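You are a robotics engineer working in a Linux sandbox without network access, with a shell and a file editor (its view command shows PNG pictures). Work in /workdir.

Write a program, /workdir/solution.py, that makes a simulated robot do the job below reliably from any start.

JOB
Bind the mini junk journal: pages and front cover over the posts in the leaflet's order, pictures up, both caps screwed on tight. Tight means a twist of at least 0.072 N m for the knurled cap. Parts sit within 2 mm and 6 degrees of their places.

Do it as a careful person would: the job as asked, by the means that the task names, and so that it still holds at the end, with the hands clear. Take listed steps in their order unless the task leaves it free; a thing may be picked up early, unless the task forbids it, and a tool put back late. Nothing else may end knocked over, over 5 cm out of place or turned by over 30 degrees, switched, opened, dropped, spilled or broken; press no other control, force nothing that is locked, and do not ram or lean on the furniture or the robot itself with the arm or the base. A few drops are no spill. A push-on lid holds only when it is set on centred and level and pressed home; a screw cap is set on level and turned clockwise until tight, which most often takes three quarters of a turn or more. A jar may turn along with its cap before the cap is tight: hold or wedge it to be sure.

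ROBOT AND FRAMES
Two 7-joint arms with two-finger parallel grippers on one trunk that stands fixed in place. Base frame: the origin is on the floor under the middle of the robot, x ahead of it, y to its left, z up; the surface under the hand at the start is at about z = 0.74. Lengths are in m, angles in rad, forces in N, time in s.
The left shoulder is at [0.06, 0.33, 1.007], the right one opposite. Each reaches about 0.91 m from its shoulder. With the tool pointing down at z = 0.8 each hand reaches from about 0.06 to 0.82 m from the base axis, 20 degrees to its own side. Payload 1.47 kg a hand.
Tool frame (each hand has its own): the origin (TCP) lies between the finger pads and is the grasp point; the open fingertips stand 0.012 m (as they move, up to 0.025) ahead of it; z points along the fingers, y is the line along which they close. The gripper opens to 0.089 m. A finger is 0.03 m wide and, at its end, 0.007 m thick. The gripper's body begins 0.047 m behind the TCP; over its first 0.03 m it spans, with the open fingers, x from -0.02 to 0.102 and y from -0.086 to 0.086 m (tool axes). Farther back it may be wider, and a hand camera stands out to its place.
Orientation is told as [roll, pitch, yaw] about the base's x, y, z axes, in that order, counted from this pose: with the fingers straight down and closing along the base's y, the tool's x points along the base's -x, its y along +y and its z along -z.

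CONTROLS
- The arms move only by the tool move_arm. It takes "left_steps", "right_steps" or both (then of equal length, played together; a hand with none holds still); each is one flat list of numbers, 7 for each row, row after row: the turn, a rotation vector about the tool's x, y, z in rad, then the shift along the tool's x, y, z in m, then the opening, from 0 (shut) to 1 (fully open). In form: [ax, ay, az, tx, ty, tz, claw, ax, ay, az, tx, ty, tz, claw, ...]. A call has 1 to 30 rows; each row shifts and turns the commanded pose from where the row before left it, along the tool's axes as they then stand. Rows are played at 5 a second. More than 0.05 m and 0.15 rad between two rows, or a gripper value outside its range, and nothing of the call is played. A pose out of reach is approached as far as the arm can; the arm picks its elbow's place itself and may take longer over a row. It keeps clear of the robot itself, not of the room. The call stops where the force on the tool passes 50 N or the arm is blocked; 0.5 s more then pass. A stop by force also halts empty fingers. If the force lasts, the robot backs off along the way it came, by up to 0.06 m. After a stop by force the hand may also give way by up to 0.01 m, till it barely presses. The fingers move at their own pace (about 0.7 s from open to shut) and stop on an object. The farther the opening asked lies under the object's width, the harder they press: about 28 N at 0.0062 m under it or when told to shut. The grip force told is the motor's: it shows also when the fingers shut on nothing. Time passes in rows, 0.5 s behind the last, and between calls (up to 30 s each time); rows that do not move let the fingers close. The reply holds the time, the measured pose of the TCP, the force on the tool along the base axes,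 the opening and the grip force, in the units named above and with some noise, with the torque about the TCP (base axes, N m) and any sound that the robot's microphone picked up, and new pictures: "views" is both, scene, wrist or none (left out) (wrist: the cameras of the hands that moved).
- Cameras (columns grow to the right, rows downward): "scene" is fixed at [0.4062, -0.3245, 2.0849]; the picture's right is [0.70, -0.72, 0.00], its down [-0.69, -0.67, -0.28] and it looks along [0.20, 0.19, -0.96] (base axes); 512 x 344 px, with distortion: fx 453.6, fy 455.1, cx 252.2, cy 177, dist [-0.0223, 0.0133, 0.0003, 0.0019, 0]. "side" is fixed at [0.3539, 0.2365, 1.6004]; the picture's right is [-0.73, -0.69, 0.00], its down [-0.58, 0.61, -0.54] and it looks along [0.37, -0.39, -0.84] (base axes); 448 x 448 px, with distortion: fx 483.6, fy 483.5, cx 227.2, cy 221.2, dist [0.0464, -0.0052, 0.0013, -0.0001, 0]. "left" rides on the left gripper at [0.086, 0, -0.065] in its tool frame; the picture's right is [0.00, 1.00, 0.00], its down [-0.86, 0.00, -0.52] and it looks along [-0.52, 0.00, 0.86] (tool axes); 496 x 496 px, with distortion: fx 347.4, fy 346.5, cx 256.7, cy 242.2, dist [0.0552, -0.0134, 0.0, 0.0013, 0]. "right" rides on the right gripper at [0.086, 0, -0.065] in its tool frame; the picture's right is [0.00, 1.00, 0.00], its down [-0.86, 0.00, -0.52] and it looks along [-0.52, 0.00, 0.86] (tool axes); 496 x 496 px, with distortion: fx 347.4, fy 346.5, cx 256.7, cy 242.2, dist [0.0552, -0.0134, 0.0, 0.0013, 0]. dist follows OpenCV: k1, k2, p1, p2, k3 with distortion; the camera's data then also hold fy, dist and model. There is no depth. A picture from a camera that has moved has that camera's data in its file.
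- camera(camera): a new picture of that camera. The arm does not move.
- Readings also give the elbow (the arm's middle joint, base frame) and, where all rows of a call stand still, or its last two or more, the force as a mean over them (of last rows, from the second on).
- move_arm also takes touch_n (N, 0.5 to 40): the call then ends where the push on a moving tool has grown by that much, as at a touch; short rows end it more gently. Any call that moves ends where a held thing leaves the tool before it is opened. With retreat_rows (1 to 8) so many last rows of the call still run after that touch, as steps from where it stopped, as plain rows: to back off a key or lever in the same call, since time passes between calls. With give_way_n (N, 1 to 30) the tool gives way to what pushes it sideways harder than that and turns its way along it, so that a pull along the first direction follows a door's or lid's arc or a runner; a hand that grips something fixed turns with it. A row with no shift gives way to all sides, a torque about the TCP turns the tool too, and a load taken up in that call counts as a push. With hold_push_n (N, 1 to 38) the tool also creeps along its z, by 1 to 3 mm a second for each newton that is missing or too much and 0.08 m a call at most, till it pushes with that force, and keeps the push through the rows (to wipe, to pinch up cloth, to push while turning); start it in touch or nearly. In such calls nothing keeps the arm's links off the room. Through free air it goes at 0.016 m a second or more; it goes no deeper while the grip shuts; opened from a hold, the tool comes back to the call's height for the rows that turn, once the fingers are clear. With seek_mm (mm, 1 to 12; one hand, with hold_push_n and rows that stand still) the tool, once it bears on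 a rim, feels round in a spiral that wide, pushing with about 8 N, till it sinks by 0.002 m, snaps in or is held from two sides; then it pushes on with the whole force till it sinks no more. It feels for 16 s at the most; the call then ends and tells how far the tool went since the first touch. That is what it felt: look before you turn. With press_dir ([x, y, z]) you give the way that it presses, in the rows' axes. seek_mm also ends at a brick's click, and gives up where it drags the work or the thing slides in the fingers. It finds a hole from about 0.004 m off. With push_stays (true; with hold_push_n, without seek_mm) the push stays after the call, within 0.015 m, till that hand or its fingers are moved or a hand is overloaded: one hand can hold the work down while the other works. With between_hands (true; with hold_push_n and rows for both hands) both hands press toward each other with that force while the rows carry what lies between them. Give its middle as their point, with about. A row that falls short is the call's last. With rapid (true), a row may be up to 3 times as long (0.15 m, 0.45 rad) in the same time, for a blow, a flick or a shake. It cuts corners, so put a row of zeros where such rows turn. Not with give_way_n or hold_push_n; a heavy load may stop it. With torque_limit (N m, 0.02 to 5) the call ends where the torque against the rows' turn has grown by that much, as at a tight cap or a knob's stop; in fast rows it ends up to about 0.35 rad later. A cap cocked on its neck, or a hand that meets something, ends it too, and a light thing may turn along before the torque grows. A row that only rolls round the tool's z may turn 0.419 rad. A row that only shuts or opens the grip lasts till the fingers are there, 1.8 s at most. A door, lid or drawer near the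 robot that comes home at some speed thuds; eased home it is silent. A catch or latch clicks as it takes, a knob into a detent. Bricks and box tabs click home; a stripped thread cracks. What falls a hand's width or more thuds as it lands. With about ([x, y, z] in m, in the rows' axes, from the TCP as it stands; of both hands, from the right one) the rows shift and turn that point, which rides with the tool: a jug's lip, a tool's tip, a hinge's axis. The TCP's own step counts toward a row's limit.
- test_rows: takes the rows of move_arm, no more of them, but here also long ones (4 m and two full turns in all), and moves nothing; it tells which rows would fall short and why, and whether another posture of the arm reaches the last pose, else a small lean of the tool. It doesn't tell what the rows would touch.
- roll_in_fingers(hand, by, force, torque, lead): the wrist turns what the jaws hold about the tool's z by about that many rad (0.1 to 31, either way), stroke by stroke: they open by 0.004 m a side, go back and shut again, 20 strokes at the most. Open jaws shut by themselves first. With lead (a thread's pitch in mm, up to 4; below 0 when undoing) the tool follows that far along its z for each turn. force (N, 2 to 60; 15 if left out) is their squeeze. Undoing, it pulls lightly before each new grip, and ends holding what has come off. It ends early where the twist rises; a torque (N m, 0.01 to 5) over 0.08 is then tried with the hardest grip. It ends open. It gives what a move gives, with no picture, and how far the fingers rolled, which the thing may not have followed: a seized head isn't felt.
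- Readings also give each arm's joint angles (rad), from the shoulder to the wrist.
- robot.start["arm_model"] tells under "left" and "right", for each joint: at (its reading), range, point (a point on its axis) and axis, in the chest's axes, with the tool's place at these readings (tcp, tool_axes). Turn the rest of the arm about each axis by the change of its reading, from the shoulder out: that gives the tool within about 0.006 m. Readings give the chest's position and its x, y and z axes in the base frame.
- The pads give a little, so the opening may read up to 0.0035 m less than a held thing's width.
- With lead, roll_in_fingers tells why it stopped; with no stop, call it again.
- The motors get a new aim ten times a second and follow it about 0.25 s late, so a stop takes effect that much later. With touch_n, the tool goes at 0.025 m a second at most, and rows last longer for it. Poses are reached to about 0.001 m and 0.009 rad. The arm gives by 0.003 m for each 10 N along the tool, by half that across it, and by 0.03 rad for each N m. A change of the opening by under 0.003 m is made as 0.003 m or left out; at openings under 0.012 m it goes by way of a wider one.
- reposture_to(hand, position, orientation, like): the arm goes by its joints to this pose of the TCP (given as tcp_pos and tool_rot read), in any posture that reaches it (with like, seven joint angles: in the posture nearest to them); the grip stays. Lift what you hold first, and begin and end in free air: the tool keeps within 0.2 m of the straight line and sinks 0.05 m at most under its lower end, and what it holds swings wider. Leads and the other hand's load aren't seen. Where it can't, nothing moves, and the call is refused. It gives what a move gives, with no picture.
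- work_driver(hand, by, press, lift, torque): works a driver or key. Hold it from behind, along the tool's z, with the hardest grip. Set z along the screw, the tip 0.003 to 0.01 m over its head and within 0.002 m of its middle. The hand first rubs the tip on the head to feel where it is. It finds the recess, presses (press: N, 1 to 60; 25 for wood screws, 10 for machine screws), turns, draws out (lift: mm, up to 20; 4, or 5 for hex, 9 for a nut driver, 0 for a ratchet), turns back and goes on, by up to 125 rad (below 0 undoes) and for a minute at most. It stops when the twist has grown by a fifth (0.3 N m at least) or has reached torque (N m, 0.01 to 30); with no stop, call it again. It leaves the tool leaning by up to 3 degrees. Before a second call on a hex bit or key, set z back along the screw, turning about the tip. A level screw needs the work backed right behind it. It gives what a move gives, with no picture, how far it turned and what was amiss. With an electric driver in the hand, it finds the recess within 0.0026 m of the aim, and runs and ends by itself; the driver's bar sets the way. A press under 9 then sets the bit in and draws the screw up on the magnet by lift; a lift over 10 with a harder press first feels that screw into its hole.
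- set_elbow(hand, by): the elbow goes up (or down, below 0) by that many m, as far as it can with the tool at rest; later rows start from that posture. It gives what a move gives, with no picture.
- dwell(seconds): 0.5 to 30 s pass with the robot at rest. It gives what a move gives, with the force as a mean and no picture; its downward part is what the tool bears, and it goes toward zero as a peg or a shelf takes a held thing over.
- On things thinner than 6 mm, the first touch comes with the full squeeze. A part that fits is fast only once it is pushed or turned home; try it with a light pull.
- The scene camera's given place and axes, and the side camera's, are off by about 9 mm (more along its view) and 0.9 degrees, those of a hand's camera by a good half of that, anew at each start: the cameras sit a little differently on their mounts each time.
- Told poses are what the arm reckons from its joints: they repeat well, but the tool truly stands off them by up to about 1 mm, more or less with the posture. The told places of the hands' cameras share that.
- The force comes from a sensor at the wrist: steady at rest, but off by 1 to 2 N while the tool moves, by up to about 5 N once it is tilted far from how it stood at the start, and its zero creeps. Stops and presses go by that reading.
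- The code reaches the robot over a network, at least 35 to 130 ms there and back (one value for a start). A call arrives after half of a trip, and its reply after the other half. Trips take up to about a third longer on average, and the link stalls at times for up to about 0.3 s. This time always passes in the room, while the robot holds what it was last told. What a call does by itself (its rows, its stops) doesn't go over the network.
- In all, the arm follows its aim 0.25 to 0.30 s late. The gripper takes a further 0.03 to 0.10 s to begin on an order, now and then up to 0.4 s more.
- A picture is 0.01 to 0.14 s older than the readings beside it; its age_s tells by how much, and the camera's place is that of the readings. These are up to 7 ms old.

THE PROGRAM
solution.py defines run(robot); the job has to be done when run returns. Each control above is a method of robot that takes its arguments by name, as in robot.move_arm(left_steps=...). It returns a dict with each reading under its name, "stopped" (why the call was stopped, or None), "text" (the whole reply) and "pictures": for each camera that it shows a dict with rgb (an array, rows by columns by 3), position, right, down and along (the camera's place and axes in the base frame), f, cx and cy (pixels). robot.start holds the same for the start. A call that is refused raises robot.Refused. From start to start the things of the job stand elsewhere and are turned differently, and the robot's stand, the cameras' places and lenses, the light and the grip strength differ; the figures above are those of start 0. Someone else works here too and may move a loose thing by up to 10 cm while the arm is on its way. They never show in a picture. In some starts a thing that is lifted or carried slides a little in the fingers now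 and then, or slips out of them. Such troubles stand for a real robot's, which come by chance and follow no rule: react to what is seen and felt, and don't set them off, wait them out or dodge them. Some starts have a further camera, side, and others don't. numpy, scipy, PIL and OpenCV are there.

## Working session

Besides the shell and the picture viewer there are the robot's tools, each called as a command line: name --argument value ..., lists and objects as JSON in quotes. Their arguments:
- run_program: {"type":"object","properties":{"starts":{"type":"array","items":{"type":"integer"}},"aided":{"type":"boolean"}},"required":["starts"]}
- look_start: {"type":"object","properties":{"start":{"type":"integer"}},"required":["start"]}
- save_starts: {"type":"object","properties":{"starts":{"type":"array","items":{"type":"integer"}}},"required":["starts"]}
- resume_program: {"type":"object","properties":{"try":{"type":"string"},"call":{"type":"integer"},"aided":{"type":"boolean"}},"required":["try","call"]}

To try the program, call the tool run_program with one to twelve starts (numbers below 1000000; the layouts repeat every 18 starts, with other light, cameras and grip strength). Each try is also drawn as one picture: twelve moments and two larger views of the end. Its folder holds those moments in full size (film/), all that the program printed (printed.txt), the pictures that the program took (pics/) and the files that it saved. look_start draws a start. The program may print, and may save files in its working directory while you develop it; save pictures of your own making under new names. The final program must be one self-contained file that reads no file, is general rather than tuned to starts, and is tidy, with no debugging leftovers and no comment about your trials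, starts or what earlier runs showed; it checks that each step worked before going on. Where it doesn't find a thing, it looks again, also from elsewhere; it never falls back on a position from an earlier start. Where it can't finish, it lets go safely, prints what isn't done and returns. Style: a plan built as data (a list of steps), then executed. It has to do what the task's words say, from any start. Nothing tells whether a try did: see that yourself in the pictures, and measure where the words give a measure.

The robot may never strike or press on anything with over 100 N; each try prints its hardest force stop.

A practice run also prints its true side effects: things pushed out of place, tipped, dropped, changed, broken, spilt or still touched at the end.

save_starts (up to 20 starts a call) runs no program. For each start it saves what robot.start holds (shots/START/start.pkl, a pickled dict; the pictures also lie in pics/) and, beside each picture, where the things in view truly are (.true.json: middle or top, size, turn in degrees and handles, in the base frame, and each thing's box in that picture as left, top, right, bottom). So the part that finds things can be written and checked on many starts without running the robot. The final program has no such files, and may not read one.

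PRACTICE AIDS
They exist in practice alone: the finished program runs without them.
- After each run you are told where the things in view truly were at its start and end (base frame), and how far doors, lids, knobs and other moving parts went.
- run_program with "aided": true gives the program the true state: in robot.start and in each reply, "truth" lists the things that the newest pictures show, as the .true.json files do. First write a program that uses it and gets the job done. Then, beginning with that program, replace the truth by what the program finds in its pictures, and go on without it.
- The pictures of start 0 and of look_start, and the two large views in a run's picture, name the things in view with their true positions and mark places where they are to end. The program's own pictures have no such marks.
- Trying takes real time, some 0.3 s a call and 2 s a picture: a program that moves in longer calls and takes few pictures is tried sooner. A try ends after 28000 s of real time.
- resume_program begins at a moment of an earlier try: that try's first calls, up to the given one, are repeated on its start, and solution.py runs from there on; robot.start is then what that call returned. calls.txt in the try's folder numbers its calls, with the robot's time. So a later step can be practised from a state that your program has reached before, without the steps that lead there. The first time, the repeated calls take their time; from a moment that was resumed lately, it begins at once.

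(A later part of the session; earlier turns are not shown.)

```bash
cd /workdir; sed -n 1,330p src/d_job.py
```

```text
# ---------------------------------------------------------------- the job

class Binder:
    """Knows where the parts are, and carries out the steps of the plan."""

    def __init__(self, robot):
        self.arms = [Arm(robot, "right"), Arm(robot, "left")]
        self.back = Sheet("back cover", "brown", 0.056, 0.096, 0.003)
        self.front = Sheet("front cover", "brown", 0.056, 0.096, 0.003)
        self.pages = {colour: Sheet(f"{colour} page", colour, 0.0544, 0.094, 0.002) for colour in PAGE_COLOURS}
        self.stack = [self.back]
        self.loose_caps = []
        self.bare_posts = [0, 1]
        self.tight_posts = []
        self.turned = [0.0, 0.0]
        self.far_post = 0
        self.leaflet = self.table = None
        self.taken = None       # the arm that holds something, and the pose where it took it
        self.failed_grips = []
        self.surveys = 0

    @property
    def stack_height(self):
        """How far the top of the stack lies over the back cover's."""
        return sum(sheet.thickness for sheet in self.stack[1:])

    @property
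    def loose_sheets(self):
        bound = [sheet.name for sheet in self.stack]
        return [sheet for sheet in (*self.pages.values(), self.front) if sheet.name not in bound]

    def use(self, arm):
        for other in self.arms:
            if other is not arm:
                other.park()

    # ------------------------------------------------------------ getting one's bearings

    def overview(self, arm):
        """A picture of the arm's half of the table, from another place at each survey."""
        dx, dy = ((0.02, 0), (0.1, 0.07), (0.05, -0.08))[self.surveys % 3]
        middle = (0.6 + dx, (0.06 if arm.side == "left" else -0.36) + dy, TABLE_Z)
        self.use(arm)
        arm.travel(camera_pose(middle, 0, 0.62, 0.43))
        return arm.look(opening=FULL_OPENING)

    def calibrate(self, arm):
        """Finds how the arm's camera truly sits, from eight views of the nearest page."""
        view = self.overview(arm)
        level = TABLE_Z + RISER_HEIGHT + 0.002
        found = [(*search_sheet(view, page, np.array([0.66, view.eye[1], level]), 0.25), page)
                 for page in self.pages.values()]
        found = [(pose, page) for score, pose, page in found if score > 0.72]
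        if not found:
            self.surveys += 1
            raise Trouble("no page is in sight")
        pose, page = min(found, key=lambda item: gap(item[0][:3, 3], arm.shoulder))
        centre, matches = pose[:3, 3], []
        for swing, lean, distance, offset in CALIBRATION_VIEWS:
            heading = arm.bearing(centre) + swing
            spot = camera_pose(centre + turn(UP * heading) @ (*offset, 0), heading, lean, distance)
            if arm.stretch(spot) < FULL_STRETCH:
                (arm.carry if matches else arm.travel)(spot)
                view = arm.look()
                score, pose = search_sheet(view, page, centre, 0.03)
                if score < 0.5:
                    raise Trouble(f"the {page.name} is out of sight")
                pose, edges = fit_sheet(view, page, pose, LYING)
                matches.append(edges)
        pose, mount = flat_pose(*pose[:2, 3], level, yaw_of(pose)), arm.mount
        for _ in range(2):
            pose, mount = solve_mount(matches, pose, mount)
            for edges in matches:
                edges.view.mount = mount
            matches = [match_edges(edges.view, sheet_model(page), pose, 2) for edges in matches]
        supports = [edges.support(pose, 1.3) for edges in matches]
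        note("cal", arm.side, page.name, 1e3 * mount[:3, 3], np.degrees(turn_vector(mount[:3, :3])), supports)  # dev
        if sum(support > 0.6 for support in supports) < 5:
            raise Trouble("the views of the page do not agree")
        arm.mount = mount

    def study_leaflet(self):
        views = []
        for index, y, x in ((0, -0.22, 0.4), (0, -0.04, 0.4), (0, -0.4, 0.4), (1, 0.14, 0.4), (0, -0.3, 0.5), (1, 0.0, 0.5)):
            arm = self.arms[index]
            self.use(arm)
            arm.travel(frame(tool_rotation(0, 1.3), (x, y, 1.08)))
            views.append(arm.look(opening=FULL_OPENING))
            for first, second in combinations(views, 2):
                self.leaflet = read_leaflet(first, second)
                if self.leaflet:
                    note("leaflet", len(views), self.leaflet)  # dev
                    return
        raise Trouble("the leaflet could not be read")

    def survey(self):
        """Maps the table, and finds the journal and all that is still to be added to it."""
        views = [self.overview(arm) for arm in self.arms]
        self.surveys += 1
        self.table = Table(views, self.leaflet)
        top = self.stack[-1]
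        for sheet in (top, *self.loose_sheets):
            level = TABLE_Z + (0.003 + self.stack_height if sheet is top else RISER_HEIGHT + sheet.thickness)
            found = [(*search_sheet(view, sheet, np.array([0.68, view.eye[1], level]), 0.33, self.table.covers), view)
                     for view in views]
            score, pose, view = max(found, key=lambda item: item[0])
            sheet.pose = fit_sheet(view, sheet, pose, ON_LEVEL)[0] if score > 0.6 else None
            note("survey", sheet.name, score, sheet.pose)  # dev
        self.back.pose = None if top.pose is None else shifted(top.pose, -UP * self.stack_height)
        if self.back.pose is None:
            raise Trouble("the back cover is not in sight")
        self.loose_caps = []
        for view in views:
            for place in search_caps(view, np.array([0.7, view.eye[1], TABLE_Z + CAP_WIDTH / 2]), 0.35):
                self.note_cap(view, place)
        note("caps", *[cap.place for cap in self.loose_caps])  # dev
        self.table.forget(self.back, 0.01)
        for cap in self.loose_caps:
            self.table.forget(cap, 0.004)

    def note_cap(self, view, place):
        """Takes a brass spot for a loose cap, unless it is known or belongs to something else."""
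        known = [cap.place for cap in self.loose_caps]
        known += [tip for post, tip in enumerate(post_tips(self.back.pose)) if post not in self.bare_posts]
        on_cover = view.on_level(place, self.back.pose[2, 3] + self.stack_height + CAP_WIDTH / 2)
        if self.back.distance(on_cover) < 0 and not self.loose_sheets:
            place = on_cover
        elif any(sheet.pose is not None and sheet.distance(place) < 0.003 for sheet in (self.back, *self.loose_sheets)):
            return
        if self.table.covers(place) and all(gap(place, other) > 0.0115 for other in known):
            self.loose_caps.append(Cap(frame(position=place)))

    def locate_sheet(self, view, sheet, slack):
        """Measures a sheet near where it was last seen."""
        score, pose = search_sheet(view, sheet, sheet.pose[:3, 3], 0.04)
        if score > 0.45:
            pose, edges = fit_sheet(view, sheet, pose, slack)
            note("locate", sheet.name, score, edges.support(pose), pose)  # dev
            if edges.support(pose) > 0.4:
                sheet.pose = pose
                return
        sheet.pose = None
        raise Trouble(f"the {sheet.name} is not where it was")

    def measure_posts(self, view, posts, slack):
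        """Corrects the journal's pose by these bare posts."""
        pose, support = fit_small(view, posts_model(posts), self.back.pose, 0.0025, slack)
        note("posts", support, 1e3 * (post_tips(pose) - post_tips(self.back.pose)).ravel(), pose)  # dev
        if support < 0.45:
            raise Trouble("the posts are not where they were")
        self.back.pose = flat_pose(*pose[:3, 3], yaw_of(pose))

    def locate_journal(self, arm=None):
        if self.back.pose is None:
            self.survey()
        top, centre = self.stack[-1], self.back.pose[:3, 3]
        arm = arm or min(self.arms, key=lambda arm: gap(centre, arm.shoulder))
        top.pose = flat_pose(*centre[:2], TABLE_Z + 0.003 + self.stack_height, yaw_of(self.back.pose))
        spots = [camera_pose(centre, arm.bearing(centre), lean, 0.18) for lean in (0.4, 0.55, 0.7, 0.9)]
        self.use(arm)
        arm.travel(next((spot for spot in spots if self.strain(arm, spot) < np.inf), spots[-1]))
        view = arm.look(opening=SHEET_OPENING)
        self.back.pose = None if top is not self.back else top.pose
        self.locate_sheet(view, top, ON_LEVEL)
        self.back.pose = shifted(top.pose, -UP * self.stack_height)

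    # ------------------------------------------------------------ choosing grips and places

    def room(self, points, but=None):
        """How far the points stay from all things, but for the journal or the cap named."""
        things = [(self.table.room(points), TABLE_Z + RISER_HEIGHT + 0.003)]
        upright = [cap for cap in self.loose_caps if cap is not but]
        if but is not self.back:
            things.append((self.back.distance(points), self.back.pose[2, 3] + self.stack_height))
            upright += [Cap(frame(position=tip)) for tip in post_tips(self.back.pose)]
        things += [(cap.distance(points), cap.place[2] + CAP_WIDTH / 2) for cap in upright]
        return min(np.maximum(beside, 3 * (points[..., 2] - top)).min() for beside, top in things)

    def strain(self, arm, pose, opening=None, thing=None):
        """How awkward a pose is, infinite where it is impossible.  With an opening, the
        fingers need room beside the thing."""
        stretch = arm.stretch(pose)
        if stretch > FULL_STRETCH or self.leaflet.room(apply(pose, HAND_CORNERS)).min() < 0.008:
            return np.inf
        strain = 15 * max(stretch - 0.61, 0) + 0.15 * wrap(heading_of(pose) - arm.bearing(pose[:3, 3])) ** 2
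        strain += 0.5 * np.arccos(min(-pose[2, 2], 1.0))
        strain += 2 * sum(gap(pose[:3, 3], failed[:3, 3]) < 0.012 and abs(pose[:3, 1] @ failed[:3, 1]) > 0.97
                          for failed in self.failed_grips)
        if opening:
            strain += 400 * max(0.005 - self.room(finger_points(pose, opening), thing), 0)
        return strain

    def spot_cost(self, journal, least_room=0.002):
        """How badly a pose of the journal suits the work that is left."""
        room = self.room(apply(journal, WORK_AREA if self.loose_sheets else COVER_AREA), self.back)
        inland = self.table.from_edge(journal[:3, 3])
        if room < least_room or inland < 0.075 + least_room or abs(journal[2, 3] - TABLE_Z - 0.003) > 0.003:
            return np.inf
        heading = yaw_of(journal) + np.pi / 2 + np.pi * self.far_post
        cost = 2 * wrap(heading) ** 2 + 60 * max((0.012 if self.loose_sheets else 0.025) - room, 0) + 20 * max(0.11 - inland, 0)
        for arm in self.arms:
            cost += min(self.strain(arm, grip_pose(journal[:3, 3], heading, lean, 0.055)) for lean in LEANS)
        return cost + min(self.screwing_strain(arm, post_tips(journal)[self.far_post]) for arm in self.arms)

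    def screwing_strain(self, arm, tip):
        return max(self.strain(arm, grip_pose(tip, arm.bearing(tip) + swing, 0, CAP_WIDTH))
                   for swing in (-STROKE / 2, 0, STROKE / 2))

    def sheet_grip(self, sheet):
        """The best arm, and its tool's pose in the sheet's frame, to bring a sheet to the posts."""
        on_risers = abs(sheet.pose[2, 3] - sheet.thickness - TABLE_Z - RISER_HEIGHT) < 0.003 and self.back.distance(sheet.pose[:3, 3]) > 0.02
        depth, leans = (GRIP_DEPTH, LEANS) if on_risers else (0.0003, LEANS[1:])
        seat = shifted(self.back.pose, UP * (self.stack_height + 0.007))
        options = []
        for arm, heading, lean in product(self.arms, (np.pi / 2, -np.pi / 2), leans):
            grip = grip_pose(-UP * (sheet.thickness + depth), heading, lean, sheet.width)
            options.append((self.strain(arm, sheet.pose @ grip) + self.strain(arm, seat @ grip), arm, grip))
        return best_of(options, f"the {sheet.name} is out of reach")

    # ------------------------------------------------------------ taking and letting go

    def take(self, arm, grip, width, name):
        """Lowers the open fingers round a thing, grips it, and checks its width."""
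        arm.go(backed(grip, 0.04), width + SIDE_PLAY)
        if not arm.move(grip, stride=0.01, touch_n=4, rest=1) and arm.pose[2, 3] - grip[2, 3] > 0.002:
            self.failed_grips.append(grip)
            raise Trouble(f"the fingers met something on their way to the {name}")
        arm.set_opening(max(width - 0.0045, 0.0))
        note("take", name, arm.width, arm.read("grasp_force"), 1e3 * (arm.pose[:3, 3] - grip[:3, 3]), arm.read("force"))  # dev
        self.check_held(arm, width, name)
        self.taken = (arm, arm.pose)

    def check_held(self, arm, width, name):
        if not width - 0.0025 < arm.width < width + (0.006 if name == "cap" else 0.002):
            self.taken = None
            raise Trouble(f"the {name} is not between the fingers")

    def release(self, arm):
        arm.set_opening(arm.width + SIDE_PLAY)
        self.taken = None
        arm.go(backed(arm.aim, 0.03), stride=0.015)

    def let_go_safely(self):
        """Puts back what a hand still holds, and draws both hands up."""
        if self.taken and self.taken[0].width > self.taken[0].opening + 0.002:
            arm, source = self.taken
            self.taken = None
            arm.move(raised_to(arm.aim, source[2, 3] + CARRY_LIFT))
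            arm.move(shifted(source, UP * CARRY_LIFT), stride=0.025)
            arm.move(source, stride=0.01, touch_n=4)
        self.taken = None
        for arm in self.arms:
            if arm.aim[2, 3] < TRAVEL_Z - 0.005:
                arm.move(arm.aim, min(arm.width + SIDE_PLAY, FULL_OPENING), rest=2)
                arm.move(raised_to(backed(arm.aim, 0.02), TRAVEL_Z))

    # ------------------------------------------------------------ the journal's place

    def lay_out_journal(self, far_post):
        """Lays the journal lengthwise where both hands can work on it, this post farthest."""
        self.far_post = far_post
        for slack in (0.4, 2.0, 2.0, 2.0):
            self.locate_journal()
            spots = [flat_pose(x, y, TABLE_Z + 0.003, heading - np.pi / 2 - np.pi * far_post) for x, y, heading in
                     product(np.arange(0.5, 0.77, 0.012), np.arange(-0.28, 0.2, 0.012), (-0.3, -0.15, 0, 0.15, 0.3))]
            spot, = best_of([(self.spot_cost(spot) + gap(spot[:3, 3], self.back.pose[:3, 3]), spot) for spot in spots], "there is no room to work")
            note("spot", self.spot_cost(spot), spot, self.spot_cost(self.back.pose))  # dev
            if self.spot_cost(self.back.pose, -0.003) < self.spot_cost(spot) + slack:
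                return
            self.shift_journal(spot)
        raise Trouble("the journal did not come to its place")

    def check_journal(self, arm=None):
        """Measures the journal, and lays it out again if it has been moved to a bad place."""
        self.locate_journal(arm)
        if self.spot_cost(self.back.pose, -0.005) > 4:
            self.lay_out_journal(self.far_post)
            self.locate_journal(arm)

    def shift_journal(self, spot):
        """Carries the journal by a post or a tight cap to the spot, or turns it part of the way."""
        height = max(POST_TIPS[0, 2] - 0.014, self.stack_height + CAP_GRIP_HEIGHT)
        width = CAP_WIDTH if self.tight_posts else POST_WIDTH
        swing = wrap(yaw_of(spot) - yaw_of(self.back.pose))
        options = []
        for arm, post, heading, lean, share in product(self.arms, self.tight_posts or self.bare_posts,
                                                       np.arange(16) * np.pi / 8, (0.0, *LEANS), (1.0, 0.5, 0.0)):
            grip = grip_pose(np.array([*HOLES[post], height]), heading, lean, width)
            goal = flat_pose(*spot[:3, 3], yaw_of(self.back.pose) + share * swing)
            cost = sum(self.strain(arm, pose @ grip, width + SIDE_PLAY, self.back) for pose in (self.back.pose, goal))
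            cost += 3 * (1 - share) + 500 * max(0.004 - self.room(apply(goal, COVER_AREA), self.back), 0)
            options.append((cost, arm, grip, goal))
        arm, grip, goal = best_of(options, "the journal is out of reach")
        note("shift", arm.side, heading_of(self.back.pose @ grip), heading_of(goal @ grip), np.arccos(-grip[2, 2]))  # dev
        self.use(arm)
        source, self.back.pose = self.back.pose, None
        arm.travel(backed(source @ grip))
        self.take(arm, source @ grip, width, "journal")
        grip = np.linalg.inv(source) @ arm.pose
        goal = flat_pose(*goal[:2, 3], source[2, 3], yaw_of(goal))
        arm.go(shifted(arm.aim, UP * CARRY_LIFT), stride=0.015)
        start = heading_of(arm.aim) - arm.bearing(goal[:3, 3])
        swing = wrap(heading_of(goal @ grip) - arm.bearing(goal[:3, 3])) - wrap(start)
        for share in (0.0, 0.33, 0.67, 1.0):
            arm.carry(flat_pose(*goal[:2, 3], source[2, 3] + CARRY_LIFT, yaw_of(source) + share * swing) @ grip)
            self.check_held(arm, width, "journal")
        arm.move(goal @ grip, stride=0.01, touch_n=4)
        self.release(arm)
        self.back.pose = goal

    # ------------------------------------------------------------ pages and front cover

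    def add_sheet(self, sheet):
        if sheet.pose is None or self.back.pose is None:
            self.survey()
            if sheet.pose is None:
                raise Trouble(f"the {sheet.name} is not in sight")
        self.check_journal(self.sheet_grip(sheet)[0])
        arm, grip = self.fetch_sheet(sheet)
        self.thread(arm, sheet, np.linalg.inv(grip))
        self.release(arm)
        self.check_seated(arm, sheet)
        self.stack.append(sheet)

    def fetch_sheet(self, sheet):
        """Takes a sheet by its long edges and lifts it."""
        for _ in range(3):
            arm, grip = self.sheet_grip(sheet)
            expected = sheet.pose
```

```bash
cd /workdir; sed -n 330,620p src/d_job.py
```

```text
            expected = sheet.pose
            self.use(arm)
            arm.travel(backed(expected @ grip))
            view = arm.look(opening=SHEET_OPENING)
            self.locate_sheet(view, sheet, LYING)
            moved = np.linalg.inv(expected) @ sheet.pose
            if np.linalg.norm(moved[:3, 3]) < 0.008 and abs(yaw_of(moved)) < 0.15:
                break
        if lace_share(view, sheet) < 0.04:
            raise Trouble(f"the {sheet.name} lies with its picture down")
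        source, sheet.pose = sheet.pose, None
        self.take(arm, source @ grip, sheet.width, sheet.name)
        grip = np.linalg.inv(source) @ arm.pose
        grip[0, 3] = 0.0
        arm.go(raised_to(arm.aim, TABLE_Z + CARRY_LIFT + RISER_HEIGHT + grip[2, 3]), stride=0.012)
        return arm, grip

    def measure_held(self, arm, view, sheet, held):
        """The pose of the held sheet in the tool's frame."""
        self.check_held(arm, sheet.width, sheet.name)
        pose, edges = fit_sheet(view, sheet, arm.pose @ held, LOOSE, either_way=False)
        change = np.linalg.inv(arm.pose @ held) @ pose  # dev
        note("held", edges.support(pose), 1e3 * change[:3, 3], np.degrees(turn_vector(change[:3, :3])))  # dev
        if edges.support(pose) < 0.45:
            raise Trouble(f"the {sheet.name} has shifted in the fingers")
        return np.linalg.inv(arm.pose) @ pose

    def thread(self, arm, sheet, held):
        """Lowers the held sheet over the posts, till the fingers are just above the stack."""
        over_tips = POST_TIPS[0, 2] + sheet.thickness
        for offset in THREADING_OFFSETS:
            peek = self.back.pose @ frame(position=(0.032, -0.055 * np.sign(held[0, 1]), over_tips + 0.012))
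            arm.carry(raised_to(peek @ np.linalg.inv(held), arm.aim[2, 3] - 0.002))
            view = arm.look(peek @ np.linalg.inv(held))
            held = self.measure_held(arm, view, sheet, held)
            self.measure_posts(view, (0, 1), (0.002, 0.002, 0.001, 1e-4, 1e-4, 0.03))
            above = self.back.pose @ frame(position=(*offset, over_tips + 0.003)) @ np.linalg.inv(held)
            arm.go(shifted(above, UP * 0.007), stride=0.025)
            spare = finger_points(above, sheet.width)[:, 2].min() - self.back.pose[2, 3] - self.stack_height - 0.0012
            arm.move(shifted(above, -UP * spare), stride=0.004, touch_n=3.5)
            note("down", arm.reading["stopped"] is not None, 1e3 * spare, 1e3 * (arm.pose[:3, 3] - above[:3, 3]), arm.read("force"))  # dev
            if arm.pose[2, 3] < above[2, 3] - 0.007:
                held = self.measure_held(arm, arm.look(), sheet, held)
                if apply(arm.pose @ held, np.c_[HOLES, [0, 0]])[:, 2].max() < post_tips(self.back.pose)[0, 2]:
                    return
            arm.go(shifted(above, UP * 0.009), stride=0.01)
        raise Trouble(f"the {sheet.name} does not go over the posts")

    def check_seated(self, arm, sheet):
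        seat = shifted(self.back.pose, UP * (self.stack_height + sheet.thickness))
        view = arm.look(backed(arm.aim, 0.045), SHEET_OPENING)
        pose, edges = fit_sheet(view, sheet, seat, LOOSE, either_way=False)
        miss = np.linalg.inv(seat) @ pose
        note("seated", edges.support(pose), 1e3 * miss[:3, 3], np.degrees(turn_vector(miss[:3, :3])))  # dev
        if edges.support(pose) < 0.4 or np.linalg.norm(miss[:3, 3]) > 0.006:
            raise Trouble(f"the {sheet.name} does not lie on the stack")

    # ------------------------------------------------------------ caps

    def set_cap(self, post):
        cap = self.ready_cap(post)
        if gap(cap.place, post_tips(self.back.pose)[post]) > 0.003:
            self.check_journal(self.cap_grip(cap, post)[0])
            arm, held, (lean, _) = self.fetch_cap(cap, post)
            self.lower_cap(arm, post, held, lean)
            self.release(arm)
            self.cap_on_post(arm.look(backed(arm.aim, 0.045), SHEET_OPENING), post)
        self.loose_caps.remove(cap)
        self.bare_posts.remove(post)

    def ready_cap(self, post):
        """The nearest loose cap, upright.  One that has fallen is stood up again on the table."""
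        self.survey()
        tip = post_tips(self.back.pose)[post]
        cap = next(filter(self.inspect_cap, sorted(self.loose_caps, key=lambda cap: gap(cap.place, tip))), None)
        if cap is None:
            raise Trouble("no loose cap is in sight")
        for _ in range(6):
            if cap.attitude == "upright" and (cap.place[2] < TABLE_Z + 0.01 or gap(cap.place, tip) < 0.003):
                return cap
            self.right_cap(cap)
            if not self.inspect_cap(cap):
                raise Trouble("the cap has rolled away")
        raise Trouble("the cap could not be stood up")

    def inspect_cap(self, cap):
        """Looks down on a loose cap to see how it rests.  Tells whether it is there."""
        options = []
        for arm, (lean, slant) in product(self.arms, ((0.2, 0), (0.4, 0), (0.6, 0), (0.8, 0), (0.8, 0.3), (0.9, 0.5))):
            pose = overhead_pose(cap.place, arm.bearing(cap.place), lean, slant)
            options.append((self.strain(arm, pose) + 3 * slant + 0.2 * arm.parked, arm, pose))
        arm, pose = best_of(options, "the cap is out of reach")
        self.use(arm)
        arm.travel(pose)
        view = arm.look(opening=SHEET_OPENING)
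        places = search_caps(view, cap.place, 0.025)
        seen = recognise_cap(view, places[0]) if places else None
        if seen:
            cap.pose, cap.attitude = seen.pose, seen.attitude
            tell_ends_apart(view, cap)
            note("inspect", cap.attitude, cap.pose)  # dev
        return seen is not None

    def locate_cap(self, view, cap, radius):
        """Measures a cap near where it was last seen."""
        for place in search_caps(view, cap.place, radius)[:1]:
            cap.pose = frame(cap.pose[:3, :3], place)
            support = fit_cap(view, cap)
            note("cap", support, cap.pose)  # dev
            if support > 0.45:
                return cap
        raise Trouble("the cap is not where it should be")

    def cap_on_post(self, view, post):
        height = self.stack_height + CAP_WIDTH / 2 + THREAD_TRAVEL * max(1 - self.turned[post] / THREAD_TURN, 0)
        return self.locate_cap(view, Cap(self.back.pose @ frame(position=(*HOLES[post], height))), 0.008)

    def cap_grip(self, cap, post=None):
        """The best way to take a cap to a post, or else to right it: (arm, tool's pose, hold)."""
        options = []
        for arm, swing, hold in product(self.arms, np.arange(48) * np.pi / 24, CAP_HOLDS):
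            heading, (lean, offset) = yaw_of(cap.pose) + swing, hold
            point = cap.place + UP * (CAP_GRIP_HEIGHT - CAP_WIDTH / 2) + offset * direction(heading)
            grip = grip_pose(point, heading, lean, CAP_WIDTH)
            cost = self.strain(arm, grip, CAP_WIDTH + SIDE_PLAY, cap)
            if post is not None:
                tip = post_tips(self.back.pose)[post]
                cost += self.strain(arm, grip_pose(tip, arm.bearing(tip), lean, CAP_WIDTH)) + 80 * abs(offset)
            elif hold == TIPPING_HOLD:
                if cap.attitude == "upright" or (cap.attitude == "lying" and swing > 0):
                    continue
            else:
                cost += 1.5 + 0.5 * abs(np.sin(2 * swing)) * (cap.attitude == "lying")
            options.append((cost, arm, grip, hold))
        return best_of(options, "the cap is out of reach")

    def fetch_cap(self, cap, post=None):
        """Takes a cap and lifts it: (arm, the cap's middle in the tool's frame, hold)."""
        for _ in range(2):
            arm, grip, hold = self.cap_grip(cap, post)
            note("cap grip", arm.side, heading_of(grip), hold)  # dev
            expected = Cap(cap.pose, cap.attitude)
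            self.use(arm)
            arm.travel(backed(grip))
            view = arm.look(opening=SHEET_OPENING)
            tell_ends_apart(view, self.locate_cap(view, cap, 0.012))
            if cap.attitude != expected.attitude:
                raise Trouble("the cap does not rest as it did")
            if cap.attitude != "lying" or cap.pose[:3, 0] @ expected.pose[:3, 0] > 0.95:
                break
        self.take(arm, shifted(grip, cap.place - expected.place), CAP_WIDTH, "cap")
        held = apply(np.linalg.inv(arm.pose), cap.place) * (1, 0, 1)
        arm.go(shifted(arm.aim, UP * (TABLE_Z + CARRY_LIFT + 0.012 - cap.place[2])), stride=0.012)
        return arm, held, hold

    def right_cap(self, cap):
        """Sets a fallen cap down in a free place, tipped toward its foot if the grip allows."""
        arm, held, hold = self.fetch_cap(cap)
        lean = TIPPING_LEAN if hold == TIPPING_HOLD else hold[0]
        options = []
        for distance, heading in product(np.arange(0.53, 0.7, 0.015), np.arange(-1.0, 1.0, 0.025)):
            spot = flat_pose(*arm.shoulder[:2] + distance * direction(heading)[:2], TABLE_Z, heading)
            rotation = tool_rotation(heading, lean)
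            pose = frame(rotation, spot[:3, 3] + UP * 0.0075 - rotation @ held)
            crowding = 300 * max(0.012 - self.room(apply(spot, TIPPING_AREA), cap), 0)
            options.append((self.strain(arm, pose) + crowding + 3 * gap(spot[:3, 3], cap.place), pose))
        pose, = best_of(options, "there is no room for the cap")
        arm.carry(shifted(pose, UP * (CARRY_LIFT + 0.005)))
        self.check_held(arm, CAP_WIDTH, "cap")
        arm.move(shifted(pose, -UP * 0.003), stride=0.005, touch_n=3)
        cap.pose = frame(position=(*apply(arm.pose, held)[:2], TABLE_Z + CAP_WIDTH / 2))
        note("righted", lean, cap.place, 1e3 * (arm.pose - pose)[:3, 3])  # dev
        self.release(arm)

    def measure_held_cap(self, arm, view, held):
        """The held cap's middle in the tool's frame, between what is expected and what is seen."""
        self.check_held(arm, CAP_WIDTH, "cap")
        pose, edges = fit(view, cap_model(), frame(position=apply(arm.pose, held)), SLIDING, (4, 2, 1.5))
        change = apply(np.linalg.inv(arm.pose), pose[:3, 3]) - held
        note("held cap", edges.support(pose), 1e3 * change)  # dev
        if edges.support(pose) < 0.3 or np.linalg.norm(change) > 0.0018:
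            raise Trouble("the cap has shifted in the fingers")
        return held + 0.6 * change

    def lower_cap(self, arm, post, held, lean):
        """Puts the held cap over the post's tip."""
        for offset in THREADING_OFFSETS:
            tip = post_tips(self.back.pose)[post]
            heading = arm.bearing(tip)
            rotation = tool_rotation(heading, lean)
            arm.carry(frame(rotation, tip + UP * 0.02 - 0.035 * direction(heading) - rotation @ held))
            view = arm.look()
            middle = self.measure_held_cap(arm, view, held)
            self.measure_posts(view, (post,), SLIDING)
            on_tip = frame(rotation, post_tips(self.back.pose)[post] + (*offset, CAP_WIDTH / 2) - rotation @ middle)
            arm.go(shifted(on_tip, UP * 0.01), stride=0.025)
            arm.move(shifted(on_tip, -UP * 0.0075), stride=0.003, touch_n=3.5)
            note("cap down", arm.reading["stopped"] is not None, 1e3 * (arm.pose[:3, 3] - on_tip[:3, 3]), arm.read("force"))  # dev
            if arm.pose[2, 3] < on_tip[2, 3] - 0.0022:
                return
            arm.go(shifted(on_tip, UP * 0.014), stride=0.01)
        raise Trouble("the cap does not go over the post")

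    def screw_cap(self, post):
        """One hand holds the journal down while the other screws the cap on, and tries it."""
        self.check_journal()
        base = apply(self.back.pose, (*HOLES[post], self.stack_height))
        arm, holder = sorted(self.arms, key=lambda arm: self.screwing_strain(arm, base))
        heading = arm.bearing(base)
        self.use(arm)
        arm.travel(backed(grip_pose(base, heading, 0, CAP_WIDTH), 0.08))
        arm.set_opening(CAP_WIDTH + SIDE_PLAY)
        self.hold_journal(holder, post)
        base[:2] = self.cap_on_post(arm.look(), post).place[:2]
        grip = grip_pose(base + UP * 0.004, heading + STROKE / 2, 0, CAP_WIDTH)
        arm.go(backed(grip, 0.02))
        arm.go(grip, stride=0.01, touch_n=5)
        while not self.is_tight(arm, grip, post):
            if self.turned[post] > 2 * THREAD_TURN:
                raise Trouble("the cap does not get tight")
        note("tight after", self.turned[post])  # dev
        self.tight_posts = sorted({*self.tight_posts, post})
        arm.go(backed(grip, 0.08))
        holder.move(shifted(backed(holder.aim, 0.02), UP * 0.02), stride=0.015, rest=2)
        holder.go(backed(holder.aim, 0.08))
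        holder.park()

    def hold_journal(self, arm, post):
        """Presses on the cover's end away from the post, with the camera turned to the side."""
        spot = apply(self.back.pose, (0.008, -0.04 * np.sign(HOLES[post, 1]), self.stack_height))
        toward = post_tips(self.back.pose)[post] - spot
        options = []
        for swing, roll in product(np.linspace(-0.7, 0.7, 5), (-np.pi / 2, np.pi / 2)):
            rotation = tool_rotation(np.arctan2(toward[1], toward[0]) + swing, 0.8) @ turn(UP * roll)
            lowest = min((rotation @ (0, side * 0.007, fingertip(0)) for side in (-1, 1)), key=lambda point: point[2])
            pose = frame(rotation, spot - lowest)
            angles = arm.posture(pose)
            margin = min((angles - arm.limits[:, 0]).min(), (arm.limits[:, 1] - angles).min())
            if np.linalg.norm(arm.forward(angles)[0] - pose) < 0.01:
                options.append((abs(swing) + 3 * max(0.7 - margin, 0) + abs(angles[2]), pose))
        pose, = best_of(options, "no hand can hold the journal")
        arm.travel(backed(pose, 0.12))
        arm.go(shifted(pose, UP * 0.015), 0.0, stride=0.025)
        arm.move(shifted(pose, -UP * 0.006), stride=0.005, touch_n=4)
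        arm.move(arm.aim, rest=8, hold_push_n=10, push_stays=True, press_dir=(-arm.aim[2, :3]).tolist())
        note("hold", arm.side, arm.read("joint angles"), 1e3 * (arm.pose - pose)[:3, 3], arm.read("force"))  # dev
        if abs(arm.pose[2, 3] - pose[2, 3]) > 0.008 or arm.read("force")[2] < 5:
            raise Trouble("the holding hand does not bear on the journal")

    def stroke(self, arm, grip, angle, twist, torque):
        """Turns the cap clockwise with a fresh grip: (how far, whether the torque was reached)."""
        arm.set_opening(0.0)
        if abs(arm.width - CAP_WIDTH) > 0.003:
            raise Trouble("the cap is not between the fingers")
        before = heading_of(arm.pose)
        arm.move(arm.aim @ flat_pose(0, 0, 0, angle), twist=twist, torque_limit=torque)
        turned, reached = wrap(before - heading_of(arm.pose)), "torque" in (arm.reading["stopped"] or "")
        note("stroke", torque, turned, reached, arm.read("moment")[2], arm.read("force"), arm.read("grasp_force"))  # dev
        arm.set_opening(CAP_WIDTH + SIDE_PLAY)
        arm.go(grip, rest=1)
        return turned, reached

    def is_tight(self, arm, grip, post):
        """Gives the cap a stroke; once it resists, draws it up and tries it with a slow twist."""
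        turned, resists = self.stroke(arm, grip, STROKE, 0.14, 0.05)
        self.turned[post] += max(turned, 0.5)
        if not resists:
            return False
        for _ in range(2):
            self.stroke(arm, grip, 0.8, 0.03, DRAWING_TORQUE)
        turned, resists = self.stroke(arm, grip, 0.3, 0.03, PROOF_TORQUE)
        return resists and turned < 0.15

    def clear_hands(self):
        for arm in self.arms:
            arm.park()


def best_of(options, complaint):
    """The option (cost first) that costs least."""
    best = min(options, key=lambda option: option[0], default=(np.inf,))
    if best[0] == np.inf:
        raise Trouble(complaint)
    return best[1:]
```

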